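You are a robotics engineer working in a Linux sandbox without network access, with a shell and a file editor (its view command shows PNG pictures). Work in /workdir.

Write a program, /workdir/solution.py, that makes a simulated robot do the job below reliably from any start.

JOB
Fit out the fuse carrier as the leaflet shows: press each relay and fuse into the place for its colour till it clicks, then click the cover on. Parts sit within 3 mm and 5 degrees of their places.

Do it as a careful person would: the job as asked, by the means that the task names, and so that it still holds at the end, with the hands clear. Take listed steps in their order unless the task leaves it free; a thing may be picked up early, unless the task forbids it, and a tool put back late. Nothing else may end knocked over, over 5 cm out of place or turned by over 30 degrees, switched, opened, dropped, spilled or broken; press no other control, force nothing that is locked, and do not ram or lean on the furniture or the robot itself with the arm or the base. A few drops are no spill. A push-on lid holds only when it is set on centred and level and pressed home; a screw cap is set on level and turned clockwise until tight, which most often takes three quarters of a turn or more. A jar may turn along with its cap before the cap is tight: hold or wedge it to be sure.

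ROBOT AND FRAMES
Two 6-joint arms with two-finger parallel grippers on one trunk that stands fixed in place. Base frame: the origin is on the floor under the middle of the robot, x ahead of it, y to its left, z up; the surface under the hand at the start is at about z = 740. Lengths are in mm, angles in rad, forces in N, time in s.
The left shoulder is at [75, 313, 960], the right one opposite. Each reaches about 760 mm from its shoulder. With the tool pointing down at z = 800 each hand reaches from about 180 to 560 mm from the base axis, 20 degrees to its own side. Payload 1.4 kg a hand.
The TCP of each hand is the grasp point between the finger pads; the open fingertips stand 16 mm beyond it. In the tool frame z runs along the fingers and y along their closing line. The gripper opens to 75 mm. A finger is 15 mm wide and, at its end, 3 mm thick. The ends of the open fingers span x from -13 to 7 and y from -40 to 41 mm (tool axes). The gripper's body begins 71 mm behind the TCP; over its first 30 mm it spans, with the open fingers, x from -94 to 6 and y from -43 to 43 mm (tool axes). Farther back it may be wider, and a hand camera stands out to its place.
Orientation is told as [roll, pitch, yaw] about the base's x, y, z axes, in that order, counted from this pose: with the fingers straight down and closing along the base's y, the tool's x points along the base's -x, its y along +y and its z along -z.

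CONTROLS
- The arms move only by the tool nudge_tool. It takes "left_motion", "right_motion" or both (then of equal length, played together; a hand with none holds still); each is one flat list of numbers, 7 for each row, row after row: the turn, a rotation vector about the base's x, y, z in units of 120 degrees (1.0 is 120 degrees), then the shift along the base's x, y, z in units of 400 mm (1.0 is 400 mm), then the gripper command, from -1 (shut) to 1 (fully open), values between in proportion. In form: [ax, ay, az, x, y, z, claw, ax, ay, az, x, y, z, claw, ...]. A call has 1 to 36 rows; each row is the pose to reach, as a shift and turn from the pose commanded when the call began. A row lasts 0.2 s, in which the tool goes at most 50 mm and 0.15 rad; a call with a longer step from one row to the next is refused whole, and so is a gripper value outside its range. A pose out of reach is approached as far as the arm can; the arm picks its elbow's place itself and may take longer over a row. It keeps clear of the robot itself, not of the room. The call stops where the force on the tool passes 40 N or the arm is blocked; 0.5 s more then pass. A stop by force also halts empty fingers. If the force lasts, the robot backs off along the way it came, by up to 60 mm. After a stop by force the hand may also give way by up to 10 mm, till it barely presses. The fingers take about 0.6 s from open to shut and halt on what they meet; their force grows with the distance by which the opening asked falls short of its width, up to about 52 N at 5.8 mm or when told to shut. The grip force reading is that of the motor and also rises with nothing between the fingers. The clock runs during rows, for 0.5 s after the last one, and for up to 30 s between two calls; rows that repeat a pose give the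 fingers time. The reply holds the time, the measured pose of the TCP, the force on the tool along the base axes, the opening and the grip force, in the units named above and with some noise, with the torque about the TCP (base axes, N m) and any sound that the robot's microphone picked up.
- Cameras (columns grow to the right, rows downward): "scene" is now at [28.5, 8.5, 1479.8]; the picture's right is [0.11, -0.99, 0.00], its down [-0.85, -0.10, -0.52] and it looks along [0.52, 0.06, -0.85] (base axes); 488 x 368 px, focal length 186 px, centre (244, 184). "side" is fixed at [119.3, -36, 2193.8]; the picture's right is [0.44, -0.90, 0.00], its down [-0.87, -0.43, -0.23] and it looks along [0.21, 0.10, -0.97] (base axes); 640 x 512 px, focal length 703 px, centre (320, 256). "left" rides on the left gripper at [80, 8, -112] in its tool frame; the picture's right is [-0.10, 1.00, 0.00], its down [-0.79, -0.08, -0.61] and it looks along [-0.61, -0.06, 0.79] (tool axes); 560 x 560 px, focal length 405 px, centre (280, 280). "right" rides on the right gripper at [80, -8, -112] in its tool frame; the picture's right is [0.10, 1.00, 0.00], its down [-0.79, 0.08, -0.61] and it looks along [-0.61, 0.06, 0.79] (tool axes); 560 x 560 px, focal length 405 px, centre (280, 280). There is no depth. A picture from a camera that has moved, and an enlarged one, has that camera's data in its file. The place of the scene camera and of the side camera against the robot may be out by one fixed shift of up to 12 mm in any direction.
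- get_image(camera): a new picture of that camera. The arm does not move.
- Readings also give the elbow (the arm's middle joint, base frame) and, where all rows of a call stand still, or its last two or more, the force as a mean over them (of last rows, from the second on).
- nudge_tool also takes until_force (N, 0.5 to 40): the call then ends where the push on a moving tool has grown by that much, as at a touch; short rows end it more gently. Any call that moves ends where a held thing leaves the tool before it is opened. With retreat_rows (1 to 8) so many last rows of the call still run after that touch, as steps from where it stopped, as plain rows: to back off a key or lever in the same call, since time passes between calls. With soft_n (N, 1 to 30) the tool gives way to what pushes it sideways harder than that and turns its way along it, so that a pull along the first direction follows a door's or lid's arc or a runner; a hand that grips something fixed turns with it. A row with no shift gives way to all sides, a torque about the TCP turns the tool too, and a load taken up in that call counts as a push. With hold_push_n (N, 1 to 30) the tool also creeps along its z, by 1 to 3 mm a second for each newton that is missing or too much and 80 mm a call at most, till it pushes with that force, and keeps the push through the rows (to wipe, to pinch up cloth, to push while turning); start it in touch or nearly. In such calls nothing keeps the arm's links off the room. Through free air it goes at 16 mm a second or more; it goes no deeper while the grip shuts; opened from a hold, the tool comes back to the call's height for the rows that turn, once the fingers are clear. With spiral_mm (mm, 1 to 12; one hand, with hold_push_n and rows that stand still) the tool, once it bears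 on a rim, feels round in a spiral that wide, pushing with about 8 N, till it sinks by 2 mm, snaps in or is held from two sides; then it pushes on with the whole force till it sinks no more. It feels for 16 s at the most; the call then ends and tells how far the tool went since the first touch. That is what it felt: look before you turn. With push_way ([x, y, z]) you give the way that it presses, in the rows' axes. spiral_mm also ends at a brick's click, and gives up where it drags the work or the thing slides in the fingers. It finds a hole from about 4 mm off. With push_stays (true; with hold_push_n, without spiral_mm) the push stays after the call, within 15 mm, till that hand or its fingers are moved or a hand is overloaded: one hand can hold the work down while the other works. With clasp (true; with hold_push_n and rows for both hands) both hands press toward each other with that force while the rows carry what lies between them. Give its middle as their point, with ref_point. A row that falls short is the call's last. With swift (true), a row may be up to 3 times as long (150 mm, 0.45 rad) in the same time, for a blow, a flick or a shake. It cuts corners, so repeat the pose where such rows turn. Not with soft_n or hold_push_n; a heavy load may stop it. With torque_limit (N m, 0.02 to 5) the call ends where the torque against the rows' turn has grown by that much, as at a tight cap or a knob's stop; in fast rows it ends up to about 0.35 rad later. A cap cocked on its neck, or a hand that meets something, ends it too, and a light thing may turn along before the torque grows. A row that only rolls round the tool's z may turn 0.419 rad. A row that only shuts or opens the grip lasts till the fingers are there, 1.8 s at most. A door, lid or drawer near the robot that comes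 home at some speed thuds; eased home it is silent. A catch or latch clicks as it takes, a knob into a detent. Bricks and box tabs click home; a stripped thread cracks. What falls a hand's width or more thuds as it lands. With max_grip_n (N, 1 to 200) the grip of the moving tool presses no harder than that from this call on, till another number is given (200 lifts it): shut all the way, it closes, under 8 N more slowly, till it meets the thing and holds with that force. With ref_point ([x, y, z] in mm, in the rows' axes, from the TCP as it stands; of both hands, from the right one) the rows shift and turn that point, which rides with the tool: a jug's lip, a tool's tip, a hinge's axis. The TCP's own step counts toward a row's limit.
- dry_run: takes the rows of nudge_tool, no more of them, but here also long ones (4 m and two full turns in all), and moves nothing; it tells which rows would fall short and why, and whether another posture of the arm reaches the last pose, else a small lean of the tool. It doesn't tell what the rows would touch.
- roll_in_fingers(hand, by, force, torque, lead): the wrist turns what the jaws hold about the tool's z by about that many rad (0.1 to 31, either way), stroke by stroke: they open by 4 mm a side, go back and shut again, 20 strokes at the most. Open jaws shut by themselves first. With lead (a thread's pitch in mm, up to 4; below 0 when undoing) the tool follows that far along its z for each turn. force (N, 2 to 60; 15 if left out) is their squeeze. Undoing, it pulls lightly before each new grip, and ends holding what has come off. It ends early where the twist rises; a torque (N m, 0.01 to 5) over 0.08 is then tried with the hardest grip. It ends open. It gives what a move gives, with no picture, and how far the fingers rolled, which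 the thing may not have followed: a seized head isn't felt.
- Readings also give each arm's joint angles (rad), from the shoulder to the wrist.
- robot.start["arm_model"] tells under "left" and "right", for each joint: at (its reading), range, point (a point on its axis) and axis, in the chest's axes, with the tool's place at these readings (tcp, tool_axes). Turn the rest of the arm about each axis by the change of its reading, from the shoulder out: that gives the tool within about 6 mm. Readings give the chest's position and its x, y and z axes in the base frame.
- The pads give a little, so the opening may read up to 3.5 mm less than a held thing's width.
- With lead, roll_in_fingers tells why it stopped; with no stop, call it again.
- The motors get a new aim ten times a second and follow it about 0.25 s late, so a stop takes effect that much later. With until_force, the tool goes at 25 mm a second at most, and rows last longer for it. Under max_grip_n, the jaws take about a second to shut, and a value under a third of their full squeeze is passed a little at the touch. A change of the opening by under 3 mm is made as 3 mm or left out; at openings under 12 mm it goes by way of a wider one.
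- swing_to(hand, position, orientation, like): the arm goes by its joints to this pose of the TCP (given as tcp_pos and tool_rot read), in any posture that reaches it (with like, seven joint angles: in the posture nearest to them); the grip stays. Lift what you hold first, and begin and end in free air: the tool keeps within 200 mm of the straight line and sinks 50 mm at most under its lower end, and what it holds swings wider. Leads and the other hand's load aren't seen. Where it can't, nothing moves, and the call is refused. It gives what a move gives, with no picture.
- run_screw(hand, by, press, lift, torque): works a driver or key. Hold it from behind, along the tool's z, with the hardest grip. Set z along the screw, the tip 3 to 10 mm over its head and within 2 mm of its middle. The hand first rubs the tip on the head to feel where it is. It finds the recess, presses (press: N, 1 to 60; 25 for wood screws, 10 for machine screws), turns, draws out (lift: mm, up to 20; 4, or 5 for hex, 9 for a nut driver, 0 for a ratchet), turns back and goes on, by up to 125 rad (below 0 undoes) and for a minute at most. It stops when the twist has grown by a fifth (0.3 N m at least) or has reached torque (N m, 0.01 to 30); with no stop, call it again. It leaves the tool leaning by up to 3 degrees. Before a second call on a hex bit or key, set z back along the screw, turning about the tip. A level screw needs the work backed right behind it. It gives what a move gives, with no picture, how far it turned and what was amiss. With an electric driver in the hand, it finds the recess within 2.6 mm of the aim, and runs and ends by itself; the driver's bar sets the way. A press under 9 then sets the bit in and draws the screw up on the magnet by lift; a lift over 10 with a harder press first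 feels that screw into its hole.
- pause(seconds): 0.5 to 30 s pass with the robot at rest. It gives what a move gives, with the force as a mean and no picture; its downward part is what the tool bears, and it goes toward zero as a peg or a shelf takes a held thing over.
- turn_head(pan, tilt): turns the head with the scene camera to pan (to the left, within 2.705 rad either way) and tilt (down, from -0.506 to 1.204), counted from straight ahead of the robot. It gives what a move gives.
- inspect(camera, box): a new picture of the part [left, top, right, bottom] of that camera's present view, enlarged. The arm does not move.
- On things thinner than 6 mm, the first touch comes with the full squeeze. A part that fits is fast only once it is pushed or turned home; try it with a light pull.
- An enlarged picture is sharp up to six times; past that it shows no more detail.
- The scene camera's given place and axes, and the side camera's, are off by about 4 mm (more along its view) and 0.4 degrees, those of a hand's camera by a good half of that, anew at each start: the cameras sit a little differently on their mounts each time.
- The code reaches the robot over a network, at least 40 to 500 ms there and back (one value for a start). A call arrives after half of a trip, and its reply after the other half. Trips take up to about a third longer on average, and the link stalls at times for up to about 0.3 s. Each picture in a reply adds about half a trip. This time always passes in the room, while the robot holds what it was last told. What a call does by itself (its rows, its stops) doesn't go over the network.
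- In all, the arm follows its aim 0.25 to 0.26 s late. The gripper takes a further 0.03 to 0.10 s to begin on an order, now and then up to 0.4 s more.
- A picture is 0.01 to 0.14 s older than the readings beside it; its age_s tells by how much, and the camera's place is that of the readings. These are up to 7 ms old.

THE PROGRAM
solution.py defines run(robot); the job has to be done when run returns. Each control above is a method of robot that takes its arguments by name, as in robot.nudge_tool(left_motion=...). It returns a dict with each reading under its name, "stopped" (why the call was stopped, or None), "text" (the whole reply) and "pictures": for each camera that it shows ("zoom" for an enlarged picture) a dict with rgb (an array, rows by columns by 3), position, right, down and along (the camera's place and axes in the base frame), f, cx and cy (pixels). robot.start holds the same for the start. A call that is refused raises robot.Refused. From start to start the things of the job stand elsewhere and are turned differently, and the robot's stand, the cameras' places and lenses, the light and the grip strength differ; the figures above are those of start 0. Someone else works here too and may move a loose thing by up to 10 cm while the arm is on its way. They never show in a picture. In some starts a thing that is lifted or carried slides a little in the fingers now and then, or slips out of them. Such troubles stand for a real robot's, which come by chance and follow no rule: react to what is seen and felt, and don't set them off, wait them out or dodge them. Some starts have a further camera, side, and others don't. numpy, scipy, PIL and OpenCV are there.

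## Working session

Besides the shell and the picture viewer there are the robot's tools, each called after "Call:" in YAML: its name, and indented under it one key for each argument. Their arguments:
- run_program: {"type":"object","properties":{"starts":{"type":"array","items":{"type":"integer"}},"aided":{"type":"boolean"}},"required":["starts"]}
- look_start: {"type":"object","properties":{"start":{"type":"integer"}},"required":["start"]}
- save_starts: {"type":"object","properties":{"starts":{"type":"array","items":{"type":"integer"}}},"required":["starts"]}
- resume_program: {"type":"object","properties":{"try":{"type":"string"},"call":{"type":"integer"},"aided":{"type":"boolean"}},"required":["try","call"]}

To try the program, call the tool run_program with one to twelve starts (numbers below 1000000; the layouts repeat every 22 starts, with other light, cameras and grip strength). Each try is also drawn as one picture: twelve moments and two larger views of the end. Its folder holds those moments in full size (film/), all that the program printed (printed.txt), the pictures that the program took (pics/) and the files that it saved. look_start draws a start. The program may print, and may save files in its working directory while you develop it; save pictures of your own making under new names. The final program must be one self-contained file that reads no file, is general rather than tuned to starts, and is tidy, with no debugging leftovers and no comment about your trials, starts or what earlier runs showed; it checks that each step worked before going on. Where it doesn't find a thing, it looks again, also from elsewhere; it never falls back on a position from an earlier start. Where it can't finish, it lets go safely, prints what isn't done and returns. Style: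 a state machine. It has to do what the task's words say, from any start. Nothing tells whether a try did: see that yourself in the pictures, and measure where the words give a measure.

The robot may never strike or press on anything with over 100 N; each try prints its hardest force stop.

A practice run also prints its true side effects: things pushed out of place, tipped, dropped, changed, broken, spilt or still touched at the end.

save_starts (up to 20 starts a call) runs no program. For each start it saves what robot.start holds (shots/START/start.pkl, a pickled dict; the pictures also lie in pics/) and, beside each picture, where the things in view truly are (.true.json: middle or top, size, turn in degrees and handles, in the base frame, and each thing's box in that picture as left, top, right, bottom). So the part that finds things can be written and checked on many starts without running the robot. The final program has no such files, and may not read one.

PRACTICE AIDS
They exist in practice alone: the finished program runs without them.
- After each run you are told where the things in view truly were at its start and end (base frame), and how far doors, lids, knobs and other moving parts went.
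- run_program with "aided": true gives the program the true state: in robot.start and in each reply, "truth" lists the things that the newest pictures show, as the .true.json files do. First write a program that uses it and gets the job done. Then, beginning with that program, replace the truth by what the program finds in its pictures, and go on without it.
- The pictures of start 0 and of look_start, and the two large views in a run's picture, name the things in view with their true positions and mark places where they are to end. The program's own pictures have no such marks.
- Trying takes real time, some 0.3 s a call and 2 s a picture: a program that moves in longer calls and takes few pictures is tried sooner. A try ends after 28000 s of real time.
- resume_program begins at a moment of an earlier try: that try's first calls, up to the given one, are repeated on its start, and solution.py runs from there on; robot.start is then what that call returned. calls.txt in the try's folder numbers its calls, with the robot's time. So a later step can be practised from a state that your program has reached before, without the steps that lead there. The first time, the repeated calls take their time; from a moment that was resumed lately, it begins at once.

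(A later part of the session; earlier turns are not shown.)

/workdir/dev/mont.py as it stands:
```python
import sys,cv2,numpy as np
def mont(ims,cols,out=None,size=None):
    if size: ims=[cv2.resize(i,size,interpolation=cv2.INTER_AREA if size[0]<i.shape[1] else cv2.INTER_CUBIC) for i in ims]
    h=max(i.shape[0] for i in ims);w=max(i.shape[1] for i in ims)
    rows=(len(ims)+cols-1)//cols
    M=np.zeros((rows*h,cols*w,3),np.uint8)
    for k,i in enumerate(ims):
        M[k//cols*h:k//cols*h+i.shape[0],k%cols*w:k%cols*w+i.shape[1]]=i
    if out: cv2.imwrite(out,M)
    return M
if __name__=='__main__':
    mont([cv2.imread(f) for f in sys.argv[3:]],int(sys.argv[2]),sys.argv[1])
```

View /tmp/a.png

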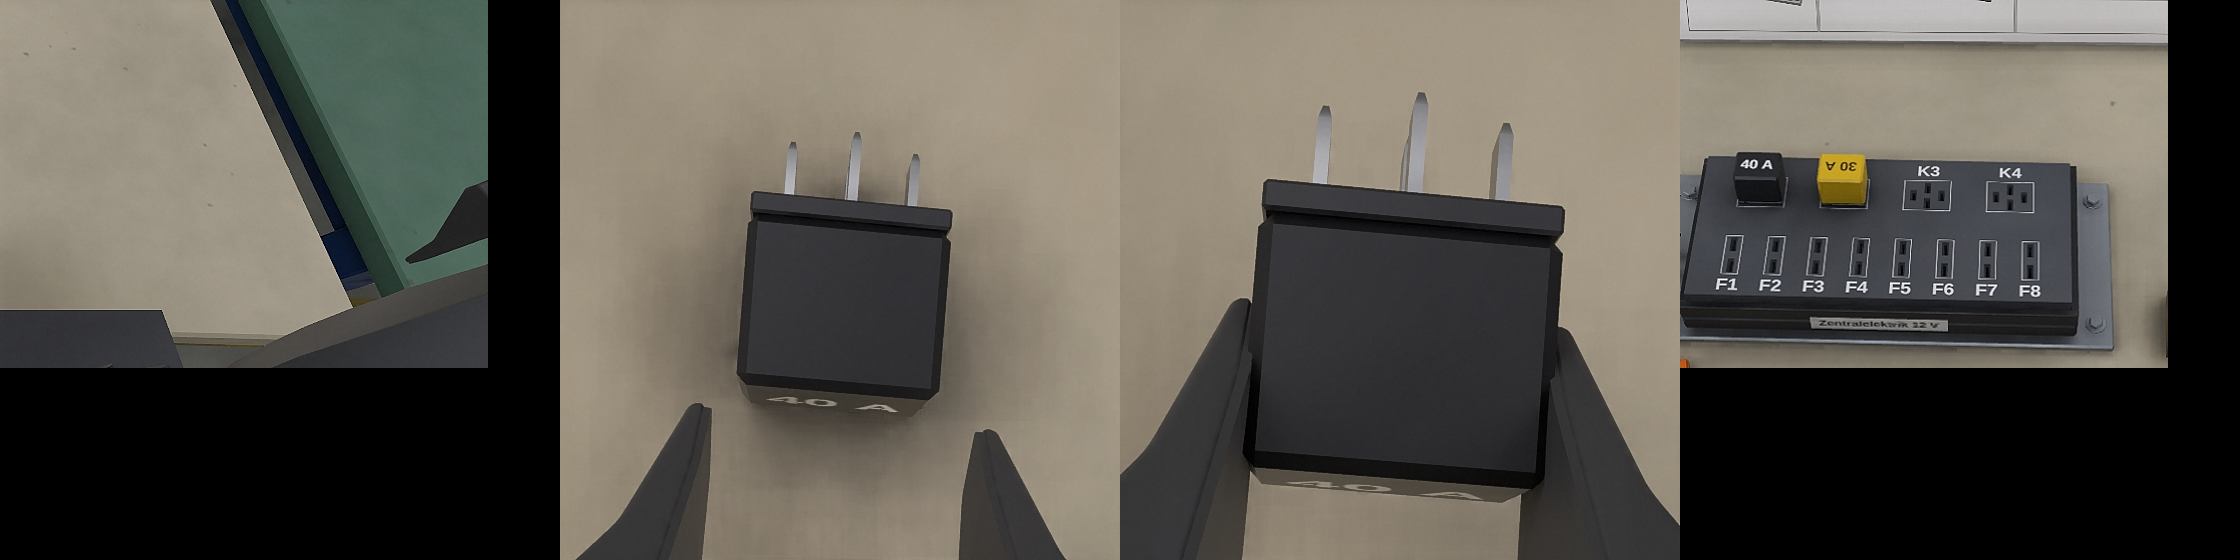

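```bash
cd /workdir && ls && wc -l src/*.py && cat /tmp/v4.py && ls runs/059_start164/pics | tail -n +1 | awk -F_ '$1>=925 && $1<=940'
```

```text
build.py
dev
log.txt
moves.pkl
pics
runs
shots
solution.py
src
start0
states
v
views
   176 src/a_geometry.py
    68 src/b_kinematics.py
   143 src/c_vision.py
   144 src/d_carrier.py
    72 src/e_shapes.py
   206 src/f_sight.py
    53 src/g_hand.py
   291 src/h_robot.py
    62 src/i_calibration.py
   396 src/j_scene.py
   421 src/k_planner.py
   695 src/l_job.py
  2727 total
import sys,glob,re,json,cv2,numpy as np
sys.path.insert(0,'/workdir/dev')
from mont import mont
fs=sorted(glob.glob('pics/*.png'),key=lambda f:(int(f[5:].split('_')[0]),f))
s=''.join(f.split('_')[1][0] if 'side' not in f else 'd' for f in fs)
for m in re.finditer('zzzzsz{15}',s): print(fs[m.start():m.start()+5])
m=re.search('zzzzsz{15}',s); 
ims=[cv2.imread(f) for f in fs[m.start():m.start()+4]]
print(open(fs[m.start()+2][:-3]+'json').read())
mont(ims,4,'/tmp/a.png')
927_right.json
927_right.png
928_zoom.json
928_zoom.png
931_zoom.json
931_zoom.png
932_zoom.json
932_zoom.png
933_zoom.json
933_zoom.png
934_zoom.json
934_zoom.png
935_scene.json
935_scene.png
936_zoom.json
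936_zoom.png
937_zoom.json
937_zoom.png
938_zoom.json
938_zoom.png
939_zoom.json
939_zoom.png
940_zoom.json
940_zoom.png
```

```bash
cd /workdir && cat src/l_job.py
```

```text
# ------------------------------------------------------------------ the job

class State(Enum):
    FIND_CARRIER = auto()
    CALIBRATE = auto()
    READ_LEAFLET = auto()
    CHOOSE = auto()
    SEARCH = auto()
    APPROACH = auto()
    DRAG = auto()
    GRASP = auto()
    DECIDE = auto()
    HAND_OVER = auto()
    PUT_DOWN = auto()
    SET_IN = auto()
    PRESS = auto()
    CHECK = auto()
    PRESS_AGAIN = auto()
    REVIEW = auto()
    RECOVER = auto()
    FINISH = auto()
    END = auto()


PARKED = np.array([1.2, -0.3, 1.9, 1.3, 0.0, 0.0])   # the left arm's joints; the right arm mirrors them
HEAD_POSES = [(0.0, 1.0), (0.45, 0.95), (-0.45, 0.95), (0.0, 0.75)]
# Where a part is set down, in turn: along the camera's line of sight, in which its place is least sure, and across it.
PROBES = vectors((0, 0, 1.6, -1.6, 3, -3, 0, 0), (0, 0, 0, 0, 0, 0, 1.5, -1.5))
PUSHES = (22.0, 32.0, 42.0)   # N
LEAST_BITE = 0.3   # the share of the pads that must bear on a part to press it home
# Effort on one socket, in states: after which others get their turn, the most, and what a setback counts for.
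PATIENCE, MOST_EFFORT, SETBACK_EFFORT = 60, 200, 7


class Job:
    """The state machine. Each state is the method of the same name, which returns the next state."""

    def __init__(self, robot):
        self.rig = Rig(robot)
        self.scene = self.planner = None
        self.state = State.FIND_CARRIER
        self.head_turns = 0
        self.calibrated = False
        self.socket = None   # the place that is being filled
        self.thing = None    # the thing for it
        self.reach = None    # the hand's next planned pose on it
        self.seen = None     # the thing's pose as that hand's camera saw it
        self.effort = Counter()
        self.setbacks = []
        self.failed_state = None

    def run(self):
        while self.state is not State.END:
            trace("STATE", self.state.name, self.socket and self.socket.name)
            self.effort[self.socket] += 1
            try:
                self.state = getattr(self, self.state.name.lower())()
                if self.effort[self.socket] > MOST_EFFORT and self.state not in (State.PRESS, State.END):
                    self.state = State.FINISH
            except (Setback, ValueError, cv2.error) as setback:   # the latter two come of a picture with nothing to fit
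                trace("SETBACK", setback)
                self.note(setback)
                self.failed_state = self.state
                self.effort[self.socket] += SETBACK_EFFORT
                self.state = State.RECOVER if self.effort[self.socket] < 1.25 * MOST_EFFORT else State.END
        self.report()

    def note(self, setback):
        self.setbacks.append(f"{self.socket.name}: {setback}" if self.socket else str(setback))

    def report(self):
        sockets = self.scene.sockets if self.scene else []
        if sockets and all(socket.home for socket in sockets):
            print("Done: all relays and fuses and the cover are home.")
        else:
            undone = ", ".join(socket.name for socket in sockets if not socket.home) or "all relays and fuses, cover"
            print(f"Not done: {undone}.")
        if self.setbacks:
            print(f"Setbacks on the way: {'; '.join(dict.fromkeys(self.setbacks))}.")

    # Moving and looking

    @property
    def holder(self):
        return next((arm for arm in self.rig.arms if arm.part), None)

    def travel(self, arm, joints):
        if stopped := self.rig.follow(arm, self.planner.path(arm, joints) if self.planner else [joints]):
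            raise Setback(stopped)
        self.rig.anchor(arm)

    def glide(self, arm, tool, **options):
        if stopped := self.rig.glide(arm, tool, **options):
            raise Setback(stopped)

    def step_aside(self, arm, move):
        """Shift the tool if there is room for it there; tells whether that worked."""
        tool = shift(move) @ arm.tool
        joints = np.array([arm.joints, arm.joints_for(tool)])
        before, after = self.planner.room(arm, joints, arm.width, self.scene.obstacles())
        return joint_room(joints[1]) > -0.03 and after > min(before, 0) and not self.rig.glide(arm, tool)

    def park(self, *arms):
        for arm in arms:
            joints = PARKED * (np.sign(arm.base[1]), 1, 1, 1, 1, 1)
            if np.abs(arm.joints - joints).max() > 0.06:
                self.travel(arm, joints)

    def let_go(self, arm, gap=5.0):
        self.rig.set_opening(arm, min(arm.spread + 2 * gap, FULL_OPENING))
        arm.part = arm.hold = None

    def blockers(self, camera):
        """The robot's own bulk, as far as it may hide things from a camera."""
        margin = 4.0 if self.calibrated else 30.0
        solids = [TRUNK[0].grown(max(margin, 16))]
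        for arm in self.rig.arms:
            if arm.name == camera:
                solids += [solid.grown(1.0) for solid in arm.solids()[:5]]
            else:
                solids += [solid.grown(margin) for solid in arm.solids()]
        return solids

    def look_at(self, camera, shape, frame, border):
        return self.rig.look(camera, (place(frame, shape.corners)[:, None] + border * COMPASS).reshape(-1, 3))

    def turn_head(self):
        self.rig.turn_head(*HEAD_POSES[self.head_turns % len(HEAD_POSES)])
        self.head_turns += 1

    def survey(self):
        self.park(*self.rig.arms)
        self.scene.overview = self.rig.panorama(np.vstack([WORK_AREA, (950, 0, TABLE_HEIGHT + 270)]), zoom=4)
        self.scene.update(self.scene.overview, self.blockers("scene"))

    def align_head(self):
        """Correct the head camera's pose so that it sees the carrier where it is known to be."""
        carrier = self.scene.carrier
        view = self.rig.look("scene", place(carrier, corners((-170, 170), (-100, 100), 0)))
        seen = fit_carrier(view, match_carrier(view, carrier, 30), spread_of(20, 0.01), self.scene.seated())
        if seen is None:
            raise Setback("the head camera doesn't make out the carrier")
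        self.rig.head_error = self.rig.head_error @ inverse(view.frame) @ carrier @ inverse(seen) @ view.frame

    def sight_carrier(self, arm):
        """The carrier's pose as this hand's camera sees it now, or None."""
        view = self.rig.look(arm.name)
        blockers = self.blockers(arm.name) + self.scene.solids()[len(CARRIER_SOLIDS):]
        blockers += [piece.at(arm.tool @ arm.hold) for piece in arm.part.shape.opaque] if arm.part else []
        spread = spread_of(4, 0.01)
        seen = fit_carrier(view, self.scene.carrier, spread, blockers)
        if seen is None:
            seen = fit_carrier(view, match_carrier(view, self.scene.carrier, 12), spread, blockers)
        return seen

    def sight_seat(self, arm):
        """Measure the held part and its seat against each other; gives the seat's pose, or None."""
        self.check_hold(arm)
        if self.socket.shape is COVER:
            self.sight_cover(arm)
            return self.scene.carrier @ self.reach.frame
        carrier = self.sight_carrier(arm)
        return None if carrier is None else carrier @ self.reach.frame

    def sight_cover(self, arm):
        """Measure the held cover with the head's camera: along its handle, and how far it has slid down and tipped."""
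        frame = arm.tool @ arm.hold
        middle = place(frame, COVER.middle)
        view = self.look_at("scene", COVER, frame, 20)
        patch = Patch(view, middle, COVER.radius + 20, "dark", self.blockers("scene"), 330)
        grip = shift(middle) @ turn(2, heading(arm.tool[:3, 1]))   # its x lies along the closing line
        steps = round(2 + 6 * abs(grip[:3, 1] @ frame[:3, 0]))
        *move, tilt = grid((-3, 0, 3), 3 * np.arange(-steps, steps + 1), (0, -4, -8), np.arange(-6, 7, 3) * DEG)
        rivals = grip @ shift(vectors(*move)) @ turn(0, tilt) @ inverse(grip) @ frame

        def merit(fit):   # a drop, and a roll about its length, are hard to see, so they take clear evidence
            change = offset_between(frame, fit.frame)
            return fit.score - abs(change[2]) - 1.5 * abs(change[3:] @ frame[:3, 0]) / DEG

        fit = max(patch.weigh(COVER, frame, rivals, spread_of((3, 3, 0.3), (0.02, 0.01, 0.02), grip), 3, 8), key=merit)
        trace("  head sees cover", fit.support, fit.shown, offset_between(frame, fit.frame) / [1, 1, 1, DEG, DEG, DEG], to_twist(inverse(self.scene.carrier) @ fit.frame))
        if fit.support > 0.45:
            arm.hold = inverse(arm.tool) @ fit.frame

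    def sight_socket(self, socket, arm=None):
        """The fit of the part in a socket, in a hand's camera or the head's; None if the carrier isn't made out."""
        scene, shape, seat = self.scene, socket.shape, self.scene.carrier @ socket.seat
        camera, carrier = (arm.name, self.sight_carrier(arm)) if arm else ("scene", scene.carrier)
        if carrier is None:
            return None
        if not arm:
            self.park(*self.rig.arms)
        view = self.look_at(camera, shape, carrier @ socket.seat, 14)
        view.frame = scene.carrier @ inverse(carrier) @ view.frame
        others = [] if shape is COVER else scene.solids(socket)[len(CARRIER_SOLIDS):]
        patch = Patch(view, place(seat, shape.middle), shape.radius + 14, socket.colour,
                      self.blockers(camera) + others, 250)
        spread = spread_of((0.5, 0.5, 3), 0.04) if arm else spread_of((0.05, 0.05, 3), 0.03)
        fit = best_of(patch.refine(shape, raised(seat, height), spread, 2.0) for height in (0, 3, 6, 9))
        if socket.colour == "black":
            fit = scene.vetted(view, shape, socket.colour, fit, self.blockers(camera), socket)
        trace("  sits", socket.name, socket.clicked, fit.support, fit.fill, fit.shown, offset_between(seat, fit.frame) / [1, 1, 1, DEG, DEG, DEG])
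        return fit

    def check_grip(self, arm):
        if not -5.0 < arm.width - arm.spread < 2.5:
            arm.part = arm.hold = None
            raise Setback(f"the fingers are {arm.width:.0f} mm apart, so they don't hold the part")

    def check_hold(self, arm):
        """See that the hand still holds its part, and measure how a relay or fuse sits in the fingers."""
        self.check_grip(arm)
        shape = arm.part.shape
        if shape is COVER:   # the hand's camera sees too little of it
            return
        view = self.look_at(arm.name, shape, arm.tool @ arm.hold, 8)
        tool, blockers = arm.tool, self.blockers(arm.name)
        blockers += [s for s in self.scene.seated() if s.hides(place(tool @ arm.hold, shape.corners), view.eye).any()]
        patch = Patch(view, place(tool @ arm.hold, shape.middle), shape.radius + 8, arm.part.colour, blockers, 220)

        def best_fit(angles, depth, tilt):
            x, z, angle = grid((-3, 0, 3), (-3, 0, 3, 6), np.radians(angles))
            rivals = tool @ shift(vectors(x, 0, z + 8)) @ turn(1, angle) @ shift(-8 * EZ) @ arm.hold
            spread = spread_of((3, 0.5, depth), (0.008, tilt, 0.008), tool @ TOWARD_FINGERTIPS)
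            return best_of(patch.weigh(shape, tool @ arm.hold, rivals, spread, 2.0, 2 + len(angles)))

        fit = best_fit([0], 0.5, 0.001)
        if fit.support < 0.7:   # a turn between the pads is hard to see, so it takes clear evidence
            turned = best_fit([-20, -10, 0, 10, 20], 3, 0.05)
            fit = turned if turned.support > 0.45 and turned.score > fit.score + 0.15 * abs(fit.score) + 3 else fit
        trace("  hold", arm.name, arm.width, fit.support, fit.fill, fit.shown, offset_between(arm.hold, inverse(tool) @ fit.frame) / [1, 1, 1, DEG, DEG, DEG])
        if fit.support < 0.3:
            raise Setback("the held part isn't made out")
        arm.hold = inverse(tool) @ fit.frame

    def close_on(self, arm, thing, frame):
        """Shut the fingers on a thing at this pose, which centres and squares it between them."""
        hold = inverse(arm.tool) @ frame
        self.rig.set_opening(arm, 0.0)
        face = hold[:3, np.abs(hold[1, :3]).argmax()]
        middle = place(hold, thing.shape.middle)
        square = from_twist(np.r_[0, 0, 0, np.cross(face * np.sign(face[1]), EY)])
        arm.part, arm.hold = thing, shift(middle * (1, 0, 1)) @ square @ shift(-middle) @ hold
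        self.check_grip(arm)

    def settle(self, arm, tool, tolerance, axis, tries=4):
        """Glide to a pose till the tool is within a tolerance of it, across an axis; gives a lead to go on with."""
        lead = np.zeros(3)
        for attempt in range(tries):
            self.glide(arm, shift(lead) @ tool)
            miss = place(arm.tool, FINGERTIP) - place(tool, FINGERTIP)
            trace("  settle", miss)
            if length(np.cross(miss, axis)) < tolerance and abs(miss @ axis) < 2.5 * tolerance:
                break
            lead -= 0.5 * np.clip(miss, -3, 3) * (attempt > 0)
        return 0.6 * lead

    def push_home(self, arm, tool, point):
        """Push straight down, harder each time, till the part clicks."""
        clicks = self.rig.clicks
        for force in PUSHES:
            stopped = self.rig.push(arm, tool, point, force)
            trace("  push", force, self.rig.clicks - clicks, offset_between(tool, arm.tool) / [1, 1, 1, DEG, DEG, DEG], arm.force)
            if self.rig.clicks > clicks or stopped or (arm.tool - tool)[2, 3] > 7:
                break
        self.socket.clicked |= self.rig.clicks > clicks

    # The states

    def find_carrier(self):
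        rig = self.rig
        self.park(*rig.arms)
        self.turn_head()
        rig.balance_on_table([rig.picture("scene")], TABLE_HEIGHT, [])
        for guess in carrier_guesses(rig.look("scene", corners((250, 800), (-480, 480), TABLE_HEIGHT)), TABLE_HEIGHT):
            view = rig.look("scene", place(guess, corners((-175, 175), (-105, 105), 0)))
            for half_turn in HALF_TURNS:
                seen = fit_carrier(view, match_carrier(view, guess @ half_turn, 40), spread_of(20, 0.02), rough=True)
                if seen is not None:
                    top = (*seen[:2, 3], TABLE_HEIGHT + CARRIER_HEIGHT)
                    self.scene = Scene(shift(top) @ turn(2, heading(seen[:3, 0])))
                    self.planner = Planner(rig, self.scene)
                    self.align_head()
                    self.survey()
                    return State.CALIBRATE
        raise Setback("the carrier isn't in sight")

    def calibrate(self):
        rig, scene = self.rig, self.scene
        calibration = Calibration(rig.arms, scene.carrier)
        for arm in rig.arms:
            rig.set_opening(arm, FULL_OPENING)
            views, postures, sightings = [], [], calibration.sightings[arm.name]

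            def liking(joints, sights):
                if len(sightings) < 2:
                    return -3 * sights[:, 2] - abs(joints[:, 5] - (0.7, -0.7, 0.0)[len(views) % 3])
                weights = np.array([1, 1, 1, 1, 1.5, 0.7])
                return cdist(joints * weights, postures * weights).min(1) - 1.5 * sights[:, 2]
< truncated lines 300-423 >
...se Setback("the thing isn't where it was")
            self.seen = min(fit.frame @ HALF_TURNS, key=lambda frame: length(offset_between(thing.frame, frame)[3:]))
            change = offset_between(tool, self.seen @ reach.grip)
            trace("  seen", fit.support, fit.fill, fit.shown, change / [1, 1, 1, DEG, DEG, DEG], place(self.seen, thing.shape.corners)[:, 2].min() - scene.table)
            thing.frame = scene.settled(thing.shape, self.seen, view)
            near = length(change[:3]) < leeway and length(change[3:]) < (5 + leeway / 2) * DEG
            if near and joint_room(arm.joints_for(self.seen @ reach.grip)) > -0.06:
                return State.GRASP if reach.opening else State.DRAG
        raise Setback("the thing's pose stays unclear")

    def drag(self):
        arm, thing = self.reach.arm, self.thing
        start = self.seen @ self.reach.grip
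        move = (self.reach.frame - thing.frame)[:3, 3] * (1, 1, 0)
        self.planner.drags.append((thing.middle, unit(move)))
        self.settle(arm, backed(start, 12), 1.5, start[:3, 2])
        self.glide(arm, raised(start, -1))
        for _ in range(int(length(move) / 45 + 0.8)):   # in short strokes, so that a snag can't wind the soft arm up
            rest = move - (arm.tool - start)[:3, 3] * (1, 1, 0)
            aim = move - unit(rest) * max(length(rest) - 55, 0)
            self.glide(arm, raised(shift(aim) @ start, -1), pace=5.0, force=self.reach.force)
        thing.frame = shift((arm.tool - start)[:3, 3] * (1, 1, 0)) @ thing.frame
        self.glide(arm, raised(backed(arm.tool, 15), 20))
        thing.setbacks = 0
        return State.CHOOSE

    def grasp(self):
        arm, thing = self.reach.arm, self.thing
        tool = self.seen @ self.reach.grip
        lead = self.settle(arm, short_of(tool, thing.shape, 12 if thing.shape is FUSE else 20), 1.2, tool[:3, 2])
        for beyond in (0, 1, 1):
            self.glide(arm, backed(shift(lead) @ tool, -beyond))
            if (short := (tool - arm.tool)[:3, 3] @ tool[:3, 2]) < 1.2:
                break
        trace("  at grasp", offset_between(tool, arm.tool) / [1, 1, 1, DEG, DEG, DEG], arm.force, short)
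        if short > (3.5 if thing.shape is FUSE else 6):
            raise Setback("the fingers don't get down round the thing")
        self.close_on(arm, thing, self.seen)
        self.scene.things.remove(thing)
        tool = arm.tool
        for pull in (0.0, 15.0):
            self.glide(arm, raised(backed(tool, 5), 30), force=-pull)
            trace("  lifted", pull, (arm.tool - tool)[:3, 3], arm.force)
            if (arm.tool - tool)[2, 3] > 12:
                return State.DECIDE
        self.glide(arm, tool)
        self.let_go(arm)
        self.scene.things.append(thing)
        raise Setback("the thing doesn't come up")

    def decide(self):
        """With a thing in the hand: seat it, pass it to the other hand, or lay it down for a better grip."""
        arm, planner, socket = self.holder, self.planner, self.socket
        self.check_hold(arm)
        if not self.scene.due(socket):
            return State.PUT_DOWN
        held, grips = Grips.of(arm), GRIPS[socket.shape]
        (cost,), (seat,) = planner.seatings(arm, held, socket)
        trace("  held", held.axis, held.angle / DEG, held.bite, place(held.tools[0], FINGERTIP), cost)
        if np.isfinite(cost) and held.bite[0] > LEAST_BITE:
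            self.reach = Reach(arm, held.tools[0], 0.0, seat)
            return State.SET_IN
        if held.from_side[0] and socket.shape is not COVER:
            own, wanted = (planner.seatings(a, grips, socket)[0] for a in (arm, self.rig.other(arm)))
            if np.isinf(np.minimum(own, wanted)[grips.axis != held.axis[0]]).all():
                wanted = np.where(abs(grips.angle + 0.15) < 0.3, 1 - grips.bite, np.inf)   # to stand it on the table
            self.reach = planner.handover(arm, wanted)
            if self.reach:
                return State.HAND_OVER
        return State.PUT_DOWN

    def hand_over(self):
        giver, reach = self.holder, self.reach
        taker, part = reach.arm, giver.part
        self.park(taker)
        self.travel(giver, giver.joints_for(reach.frame @ inverse(giver.hold)))
        taker.opening = reach.opening
        self.travel(taker, taker.joints_for(backed(reach.frame @ reach.grip)))
        planned = giver.hold
        self.check_hold(giver)
        slide = offset_between(planned, giver.hold)
        if length(slide[:3]) > 4 or length(slide[3:]) > 8 * DEG:
            raise Setback("the part has slid in the fingers")
        frame = giver.tool @ giver.hold
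        for distance in (19, 0):
            view = self.look_at(taker.name, part.shape, frame, 12)
            patch = Patch(view, place(frame, part.shape.middle), part.shape.radius + 12, part.colour,
                          self.blockers(taker.name))
            spread = spread_of(3, (0.003, 0.003, 0.015), view.frame)
            fit = best_of([patch.refine(part.shape, frame, spread, 4),
                           *patch.search(part.shape, [frame], spread, level=False)])
            trace("  taker sees", fit.support, fit.fill, fit.shown, offset_between(frame, fit.frame) / [1, 1, 1, DEG, DEG, DEG])
            if fit.support < 0.35 or length((fit.frame - frame)[:3, 3]) > 12:
                raise Setback("the taking hand doesn't make out the part")
            tool, seen_hold = fit.frame @ reach.grip, inverse(giver.tool) @ fit.frame
            self.settle(taker, backed(tool, distance), 1.2, tool[:3, 2], 3)
            frame = giver.tool @ seen_hold   # the giving arm yields if the hands touch
        if Grips(part.shape, (inverse(frame) @ taker.tool)[None]).bite[0] < LEAST_BITE:
            self.glide(taker, backed(taker.tool))
            return State.PUT_DOWN
        self.close_on(taker, part, frame)
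        self.let_go(giver)
        for arm, way in ((giver, -giver.tool[:3, 2]), (giver, -frame[:3, 2]),
                         (taker, frame[:3, 2]), (taker, giver.tool[:3, 2])):
            if self.step_aside(arm, 45 * way):
                break
        self.park(giver)
        return State.DECIDE

    def put_down(self):
        arm = self.holder
        thing = self.thing = arm.part
        self.socket.dead_ends.append((arm, Grips.of(arm)))
        frame = self.planner.put_down(arm, self.planner.steps_to_go(self.socket))
        if frame is None:   # then straight down, onto whatever is there
            level = max(map(self.scene.level_under, place(arm.tool, load_skin(arm))))
            frame = thing.shape.resting(arm.tool @ arm.hold, level)
        self.park(self.rig.other(arm))
        self.travel(arm, arm.joints_for(raised(frame @ inverse(arm.hold), STANDOFF)))
        self.glide(arm, raised(frame @ inverse(arm.hold), 10))
        self.glide(arm, raised(frame @ inverse(arm.hold), -3), pace=3.0)
        trace("  laid", offset_between(frame, arm.tool @ arm.hold) / [1, 1, 1, DEG, DEG, DEG], frame[:3, 3])
        thing.frame, thing.setbacks = frame, 0
        self.let_go(arm, 6.0)
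        self.scene.things.append(thing)
        self.glide(arm, backed(arm.tool))
        if self.socket.landings:   # something may stand in its place
            return State.CHECK
        return State.APPROACH if self.scene.due(self.socket) else State.CHOOSE

    def set_in(self):
        """Bring the part over its place by sight and lower it till its blades or rim are in."""
        arm, socket = self.holder, self.socket
        entry, hover = socket.depth(socket.seat), 9 if socket.shape is COVER else 4
        self.park(self.rig.other(arm))
        tool = self.scene.carrier @ self.reach.frame @ inverse(arm.hold)
        self.travel(arm, arm.joints_for(raised(tool, entry + 28 + 2 * hover)))
        bias = np.zeros(3)
        for _ in range(6):
            for height in (6, 40, 80):
                self.glide(arm, raised(tool, entry + hover + height))
                if (seat := self.sight_seat(arm)) is not None:
                    break
            else:
                raise Setback("the hand's camera doesn't make out the carrier")
            sight = turn(2, heading(seat[:3, 3] - (arm.tool @ arm.mount)[:3, 3]))
            self.seen = shift(place(sight, PROBES[socket.landings % len(PROBES)])) @ seat
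            socket.landings += 1
            tool = self.seen @ inverse(arm.hold)
            lead = (self.settle(arm, raised(tool, entry + hover), 1.0, EZ, 3) - bias) * (1, 1, 0)
            clicks = self.rig.clicks
            self.glide(arm, raised(shift(lead) @ tool, entry - 2.5), pace=1.5)
            miss = (arm.tool @ arm.hold - self.seen)[:3, 3]
            trace("  landed", entry - miss[2], miss, arm.force)
            bias = np.clip(bias + 0.3 * miss, -1.2, 1.2)
            for force, least in ((6.0, -3.0), (10.0, 0.2 * entry)):
                if length(miss[:2]) > 2.5 or entry - miss[2] < least:
                    break
                if stopped := self.rig.push(arm, raised(tool, 0.4 * entry), self.seen[:3, 3], force):
                    raise Setback(stopped)
                miss = (arm.tool @ arm.hold - self.seen)[:3, 3]
                trace("  borne", entry - miss[2], miss, arm.force)
                socket.clicked = self.rig.clicks > clicks
                if socket.clicked or miss[2] < 0.58 * entry:
                    return State.PRESS
        self.note("the part doesn't go in")
        arm.troubles.append(arm.joints)
        self.glide(arm, raised(tool, entry + STANDOFF))
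        return State.PUT_DOWN

    def press(self):
        """Press the part home and let go; one that doesn't click, and may not be in its place, is lifted off again."""
        arm, socket = self.holder, self.socket
        self.push_home(arm, self.seen @ inverse(arm.hold), self.seen[:3, 3])
        if not socket.clicked and (seat := self.sight_seat(arm)) is not None:
            depth = socket.depth(socket.seat @ inverse(seat) @ arm.tool @ arm.hold)
            trace("  no click", depth)
            if depth < 2 or (socket.shape is COVER and socket.landings < len(PROBES)):
                raise Setback("the part has caught beside its place")
        self.let_go(arm, 4.0)
        socket.filled, socket.doubted, socket.presses, socket.shades = True, False, 0, None
        self.glide(arm, backed(arm.tool))
        return State.CHECK

    def check(self):
        """See how the part sits in its place: with the hand's camera and, if that leaves a doubt, with the head's."""
        socket, scene, fits = self.socket, self.scene, []
        near = [arm for arm in self.rig.arms if length((arm.tool - scene.carrier @ socket.seat)[:3, 3]) < 150]
        for arm in near * (socket.shape is not COVER) + [None]:
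            fit = self.sight_socket(socket, arm)
            if fit and (fit.fill > 0.4 if socket.clicked else fit.fill + fit.support > 1.15):
                fits.append(fit)
                latched = (socket.clicked or socket.presses > 1) and not socket.doubted
                if latched and socket.holds(inverse(scene.carrier) @ fit.frame):
                    socket.filled = socket.home = True
                    for each in self.rig.arms:
                        each.troubles.clear()
                    return State.REVIEW if sum(not s.home for s in scene.sockets) == 1 else State.CHOOSE
        socket.filled = bool(fits) and (socket.filled or socket.clicked) and socket.presses < 3
        if not fits or (socket.shape is COVER and not socket.filled):
            self.note("the part isn't in its place")
            socket.clicked = False
            return State.CHOOSE
        self.seen = max(fits, key=lambda fit: fit.support).frame
        if socket.filled:
            return State.PRESS_AGAIN
        self.thing = Thing(socket.shape, socket.colour, self.seen)
        scene.things.append(self.thing)
        return State.APPROACH

    def review(self):
        """Before the cover goes on, see that all the parts are still home."""
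        for socket in self.scene.sockets[:-1]:
            fit = self.sight_socket(socket)
            if fit.fill < 0.3 or (socket.presses < 2 and not socket.holds(inverse(self.scene.carrier) @ fit.frame)):
                self.socket, self.seen, socket.home = socket, fit.frame, False
                return State.PRESS_AGAIN if fit.fill > 0.4 else State.CHECK
        return State.CHOOSE

    def press_again(self):
        """Press a part that stands in its place, but not home, with the shut fingertips."""
        socket = self.socket
        socket.presses, socket.doubted = socket.presses + 1, False
        thing = Thing(socket.shape, socket.colour, self.seen)
        obstacles = self.scene.obstacles(socket)
        self.reach = reach = self.planner.touch(thing, [self.seen], obstacles, thing.top_spots()[:1], PUSHES[0])
        if reach is None:
            raise Setback("the part's top is out of reach")
        arm, tool = reach.arm, self.seen @ reach.grip
        self.park(self.rig.other(arm))
        arm.opening = 0.0
        self.travel(arm, arm.joints_for(raised(tool, STANDOFF)))
        self.settle(arm, raised(tool, 9), 1.0, EZ)
        self.glide(arm, raised(tool, -2), pace=2.0)
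        self.push_home(arm, tool, thing.middle)
        self.glide(arm, raised(tool, 20))
        self.rig.set_opening(arm, 50.0)
        return State.CHECK

    def recover(self):
        """After a setback: get the hands clear, and go on from what is then found."""
        if self.thing:
            self.thing.setbacks += 1
        if not self.calibrated:
            return State.FIND_CARRIER
        for arm in self.rig.arms:
            if arm.part and (self.rig.other(arm).part or arm.width < arm.spread - 5):
                self.let_go(arm)
            arm.troubles.append(arm.joints)
            obstacles = self.scene.obstacles() + ([] if arm.part else self.rig.other(arm).solids())
            if self.planner.room(arm, arm.joints, arm.width, obstacles, load_skin(arm)) < (10 if arm.part else 25):
                back, inward = -arm.tool[:3, 2], unit((arm.base - arm.tool[:3, 3]) * (1, 1, 0))
                if not arm.part:
                    self.rig.set_opening(arm, min(max(arm.opening, arm.width + 8), FULL_OPENING))
                for way in (EZ if arm.part else back, unit(back + EZ), unit(back + inward)):
                    if self.step_aside(arm, STANDOFF * way):
                        break
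        if self.holder:
            return State.DECIDE if self.thing.setbacks % 3 else State.PUT_DOWN
        if self.failed_state in (State.SEARCH, State.SET_IN, State.PRESS, State.PRESS_AGAIN):
            return State.CHECK   # the part may stand in its place
        return State.CHOOSE if self.scene.sockets else State.READ_LEAFLET

    def finish(self):
        """Lay down what is still held, and take the hands away."""
        if self.holder:
            self.put_down()
        self.park(*self.rig.arms)
        return State.END


def run(robot):
    Job(robot).run()
```

```bash
cd /workdir && sed -n 298,425p src/l_job.py
```

```text
                weights = np.array([1, 1, 1, 1, 1.5, 0.7])
                return cdist(joints * weights, postures * weights).min(1) - 1.5 * sights[:, 2]

            while len(sightings) < 12:
                distances = (300, 380) if len(sightings) < 2 else (190, 300)
                joints = self.planner.vantage(arm, calibration.carrier[:3, 3], distances, liking)
                if joints is None or len(views) > 24:
                    raise Setback("too few views of the carrier")
                self.travel(arm, joints)
                view = rig.look(arm.name)
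                views.append(view)
                postures.append(joints)
                rough = len(sightings) < 3
                guess = match_carrier(view, calibration.carrier, 60 if rough else 20)
                seen = fit_carrier(view, guess, spread_of(30, 0.2), rough=rough)
                if seen is not None:
                    calibration.add(arm, view, seen)
            tips = find_fingertips([view.rgb for view in views], views[0], arm.drawn_mount, arm.width)
            if tips is not None:
                trace("tips", place(arm.drawn_mount, tips), place(arm.mount, tips))
                calibration.fingertips[arm.name] = tips
            rig.balance_on_table(views[3:], scene.table, scene.solids())
            self.park(arm)
        calibration.solve()
        trace("calibrated", calibration.carrier[:3, 3], [(a.errors[0] / DEG, a.errors[3, :3]) for a in rig.arms])
        self.calibration = calibration  # DEV
        scene.carrier_moved(calibration.carrier)
        self.align_head()
        self.calibrated = True
        return State.READ_LEAFLET

    def read_leaflet(self):
        scene = self.scene
        for leaflet in scene.all_of(LEAFLET):
            view = self.rig.look("scene", place(leaflet.frame @ PLAN_ON_LEAFLET, 1.5 * PLAN.corners))
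            if colours := read_plan(view, leaflet.frame):
                scene.sockets = [Socket(f"K{k + 1}", RELAY, colours[k], shift(spot), 0)
                                 for k, spot in enumerate(RELAY_PLACES)]
                scene.sockets += [Socket(f"F{k + 1}", FUSE, colours[len(RELAY_PLACES) + k], shift(spot), 1 + k // 4)
                                  for k, spot in enumerate(FUSE_PLACES)]
                scene.sockets.append(Socket("cover", COVER, "dark", shift(COVER_SEAT * EZ), 3))
                scene.things = [t for t in scene.things if t.shape not in RESTS or scene.wants(t.shape, t.colour)]
                return State.CHOOSE
        self.turn_head()
        self.align_head()
        self.survey()
        raise Setback("the leaflet can't be read")

    def choose(self):
        """Take the next place in the leaflet's order, and the thing for it that is easiest to get.

        A part that lies on the carrier or close behind it is fetched first, as seated ones would hem it in.
        One that has been knocked in its place is pressed again before the cover goes on.
        """
        scene = self.scene
        if self.rig.popped:
            self.rig.popped = False
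            for socket in scene.sockets[-1:] if scene.sockets[-1].filled else scene.sockets:
                socket.home, socket.doubted, socket.presses = False, socket.filled, 0
        undone = sorted((s for s in scene.sockets if not s.home), key=lambda s: (s.step, self.effort[s] // PATIENCE))
        if not undone:
            return State.FINISH
        self.survey()
        knocked = [socket for socket in scene.knocked() if socket.presses < 2]
        for socket in sorted((s for s in undone if s.shape is not COVER), key=lambda s: s.shape is RELAY):
            for thing in scene.all_of(socket.shape, socket.colour):
                if scene.by_carrier(thing.middle) and not socket.filled and self.effort[socket] < PATIENCE:
                    self.socket, self.thing = socket, thing
                    return State.APPROACH
        self.socket = socket = undone[0]
        if socket.filled:
            return State.CHECK
        things = scene.all_of(socket.shape, socket.colour)
        if not things:
            return State.SEARCH
        if socket.shape is COVER and knocked:
            self.socket = socket = knocked[0]
            self.note("the part has moved since it was seated")
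            socket.home, socket.doubted = False, True
            return State.CHECK
        steps = self.planner.steps_to_go(socket)
        self.thing = min(things, key=lambda t: min(self.planner.pick(t, steps)[1], 9) + t.setbacks - 4 * t.support)
        return State.APPROACH

    def search(self):
        """Look with the hands' cameras where the head can't see."""
        scene, socket = self.scene, self.socket
        spots = list(place(scene.carrier, [(-90, 85, -35), (90, 85, -35), (0, 0, 0), (-170, 0, -35), (170, 0, -35)]))
        spots += [thing.middle + 40 * EX for thing in scene.things if thing.shape in RACKS + [COVER]]
        spots += list(corners((220, 420, 620), (-550, -200, 200, 550), scene.table))
        for spot in np.roll(spots, -socket.looks, 0):
            socket.looks += 1
            arm = min(self.rig.arms, key=lambda a: length(spot - a.base))
            self.park(self.rig.other(arm))
            joints = self.planner.vantage(arm, spot, (240, 380), lambda _, sights: -4 * sights[:, 2])
            if joints is not None:
                self.travel(arm, joints)
                scene.rediscover(self.rig.look(arm.name), socket.colour, self.blockers(arm.name))
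                if things := scene.all_of(socket.shape, socket.colour):
                    self.thing = things[0]
                    return State.APPROACH
        raise Setback(f"no {socket.colour} {socket.shape.name} is to be seen")

    def approach(self):
        """Bring a hand up to the thing and look at it from there, till plan and sight agree."""
        thing, scene, planner = self.thing, self.scene, self.planner
        steps = planner.steps_to_go(self.socket)
        for leeway in (7, 11, 15, 19):
            reach = planner.pick(thing, steps)[0]
            if reach is None or thing.setbacks >= 3:
                reach = planner.drag(thing, steps, 6) or planner.drag(thing, steps, 0) or reach
            if reach is None:
                scene.forget(thing)
                raise Setback("the thing is out of reach")
            self.reach = reach
            arm, tool = reach.arm, thing.frame @ reach.grip
            trace("  reach", arm.name, thing.colour, thing.middle, reach.opening, Grips(thing.shape, reach.grip[None]).angle / DEG)
            self.park(self.rig.other(arm))
            arm.opening = reach.opening
            self.travel(arm, planner.lookout(arm, tool, thing))
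            view = self.look_at(arm.name, thing.shape, thing.frame, 22)
            fit = scene.examine(view, thing, self.blockers(arm.name))
            if fit is None:
                scene.forget(thing)
                scene.discover(self.rig.look(arm.name), self.blockers(arm.name))
                raise Setback("the thing isn't where it was")
            self.seen = min(fit.frame @ HALF_TURNS, key=lambda frame: length(offset_between(thing.frame, frame)[3:]))
            change = offset_between(tool, self.seen @ reach.grip)
```

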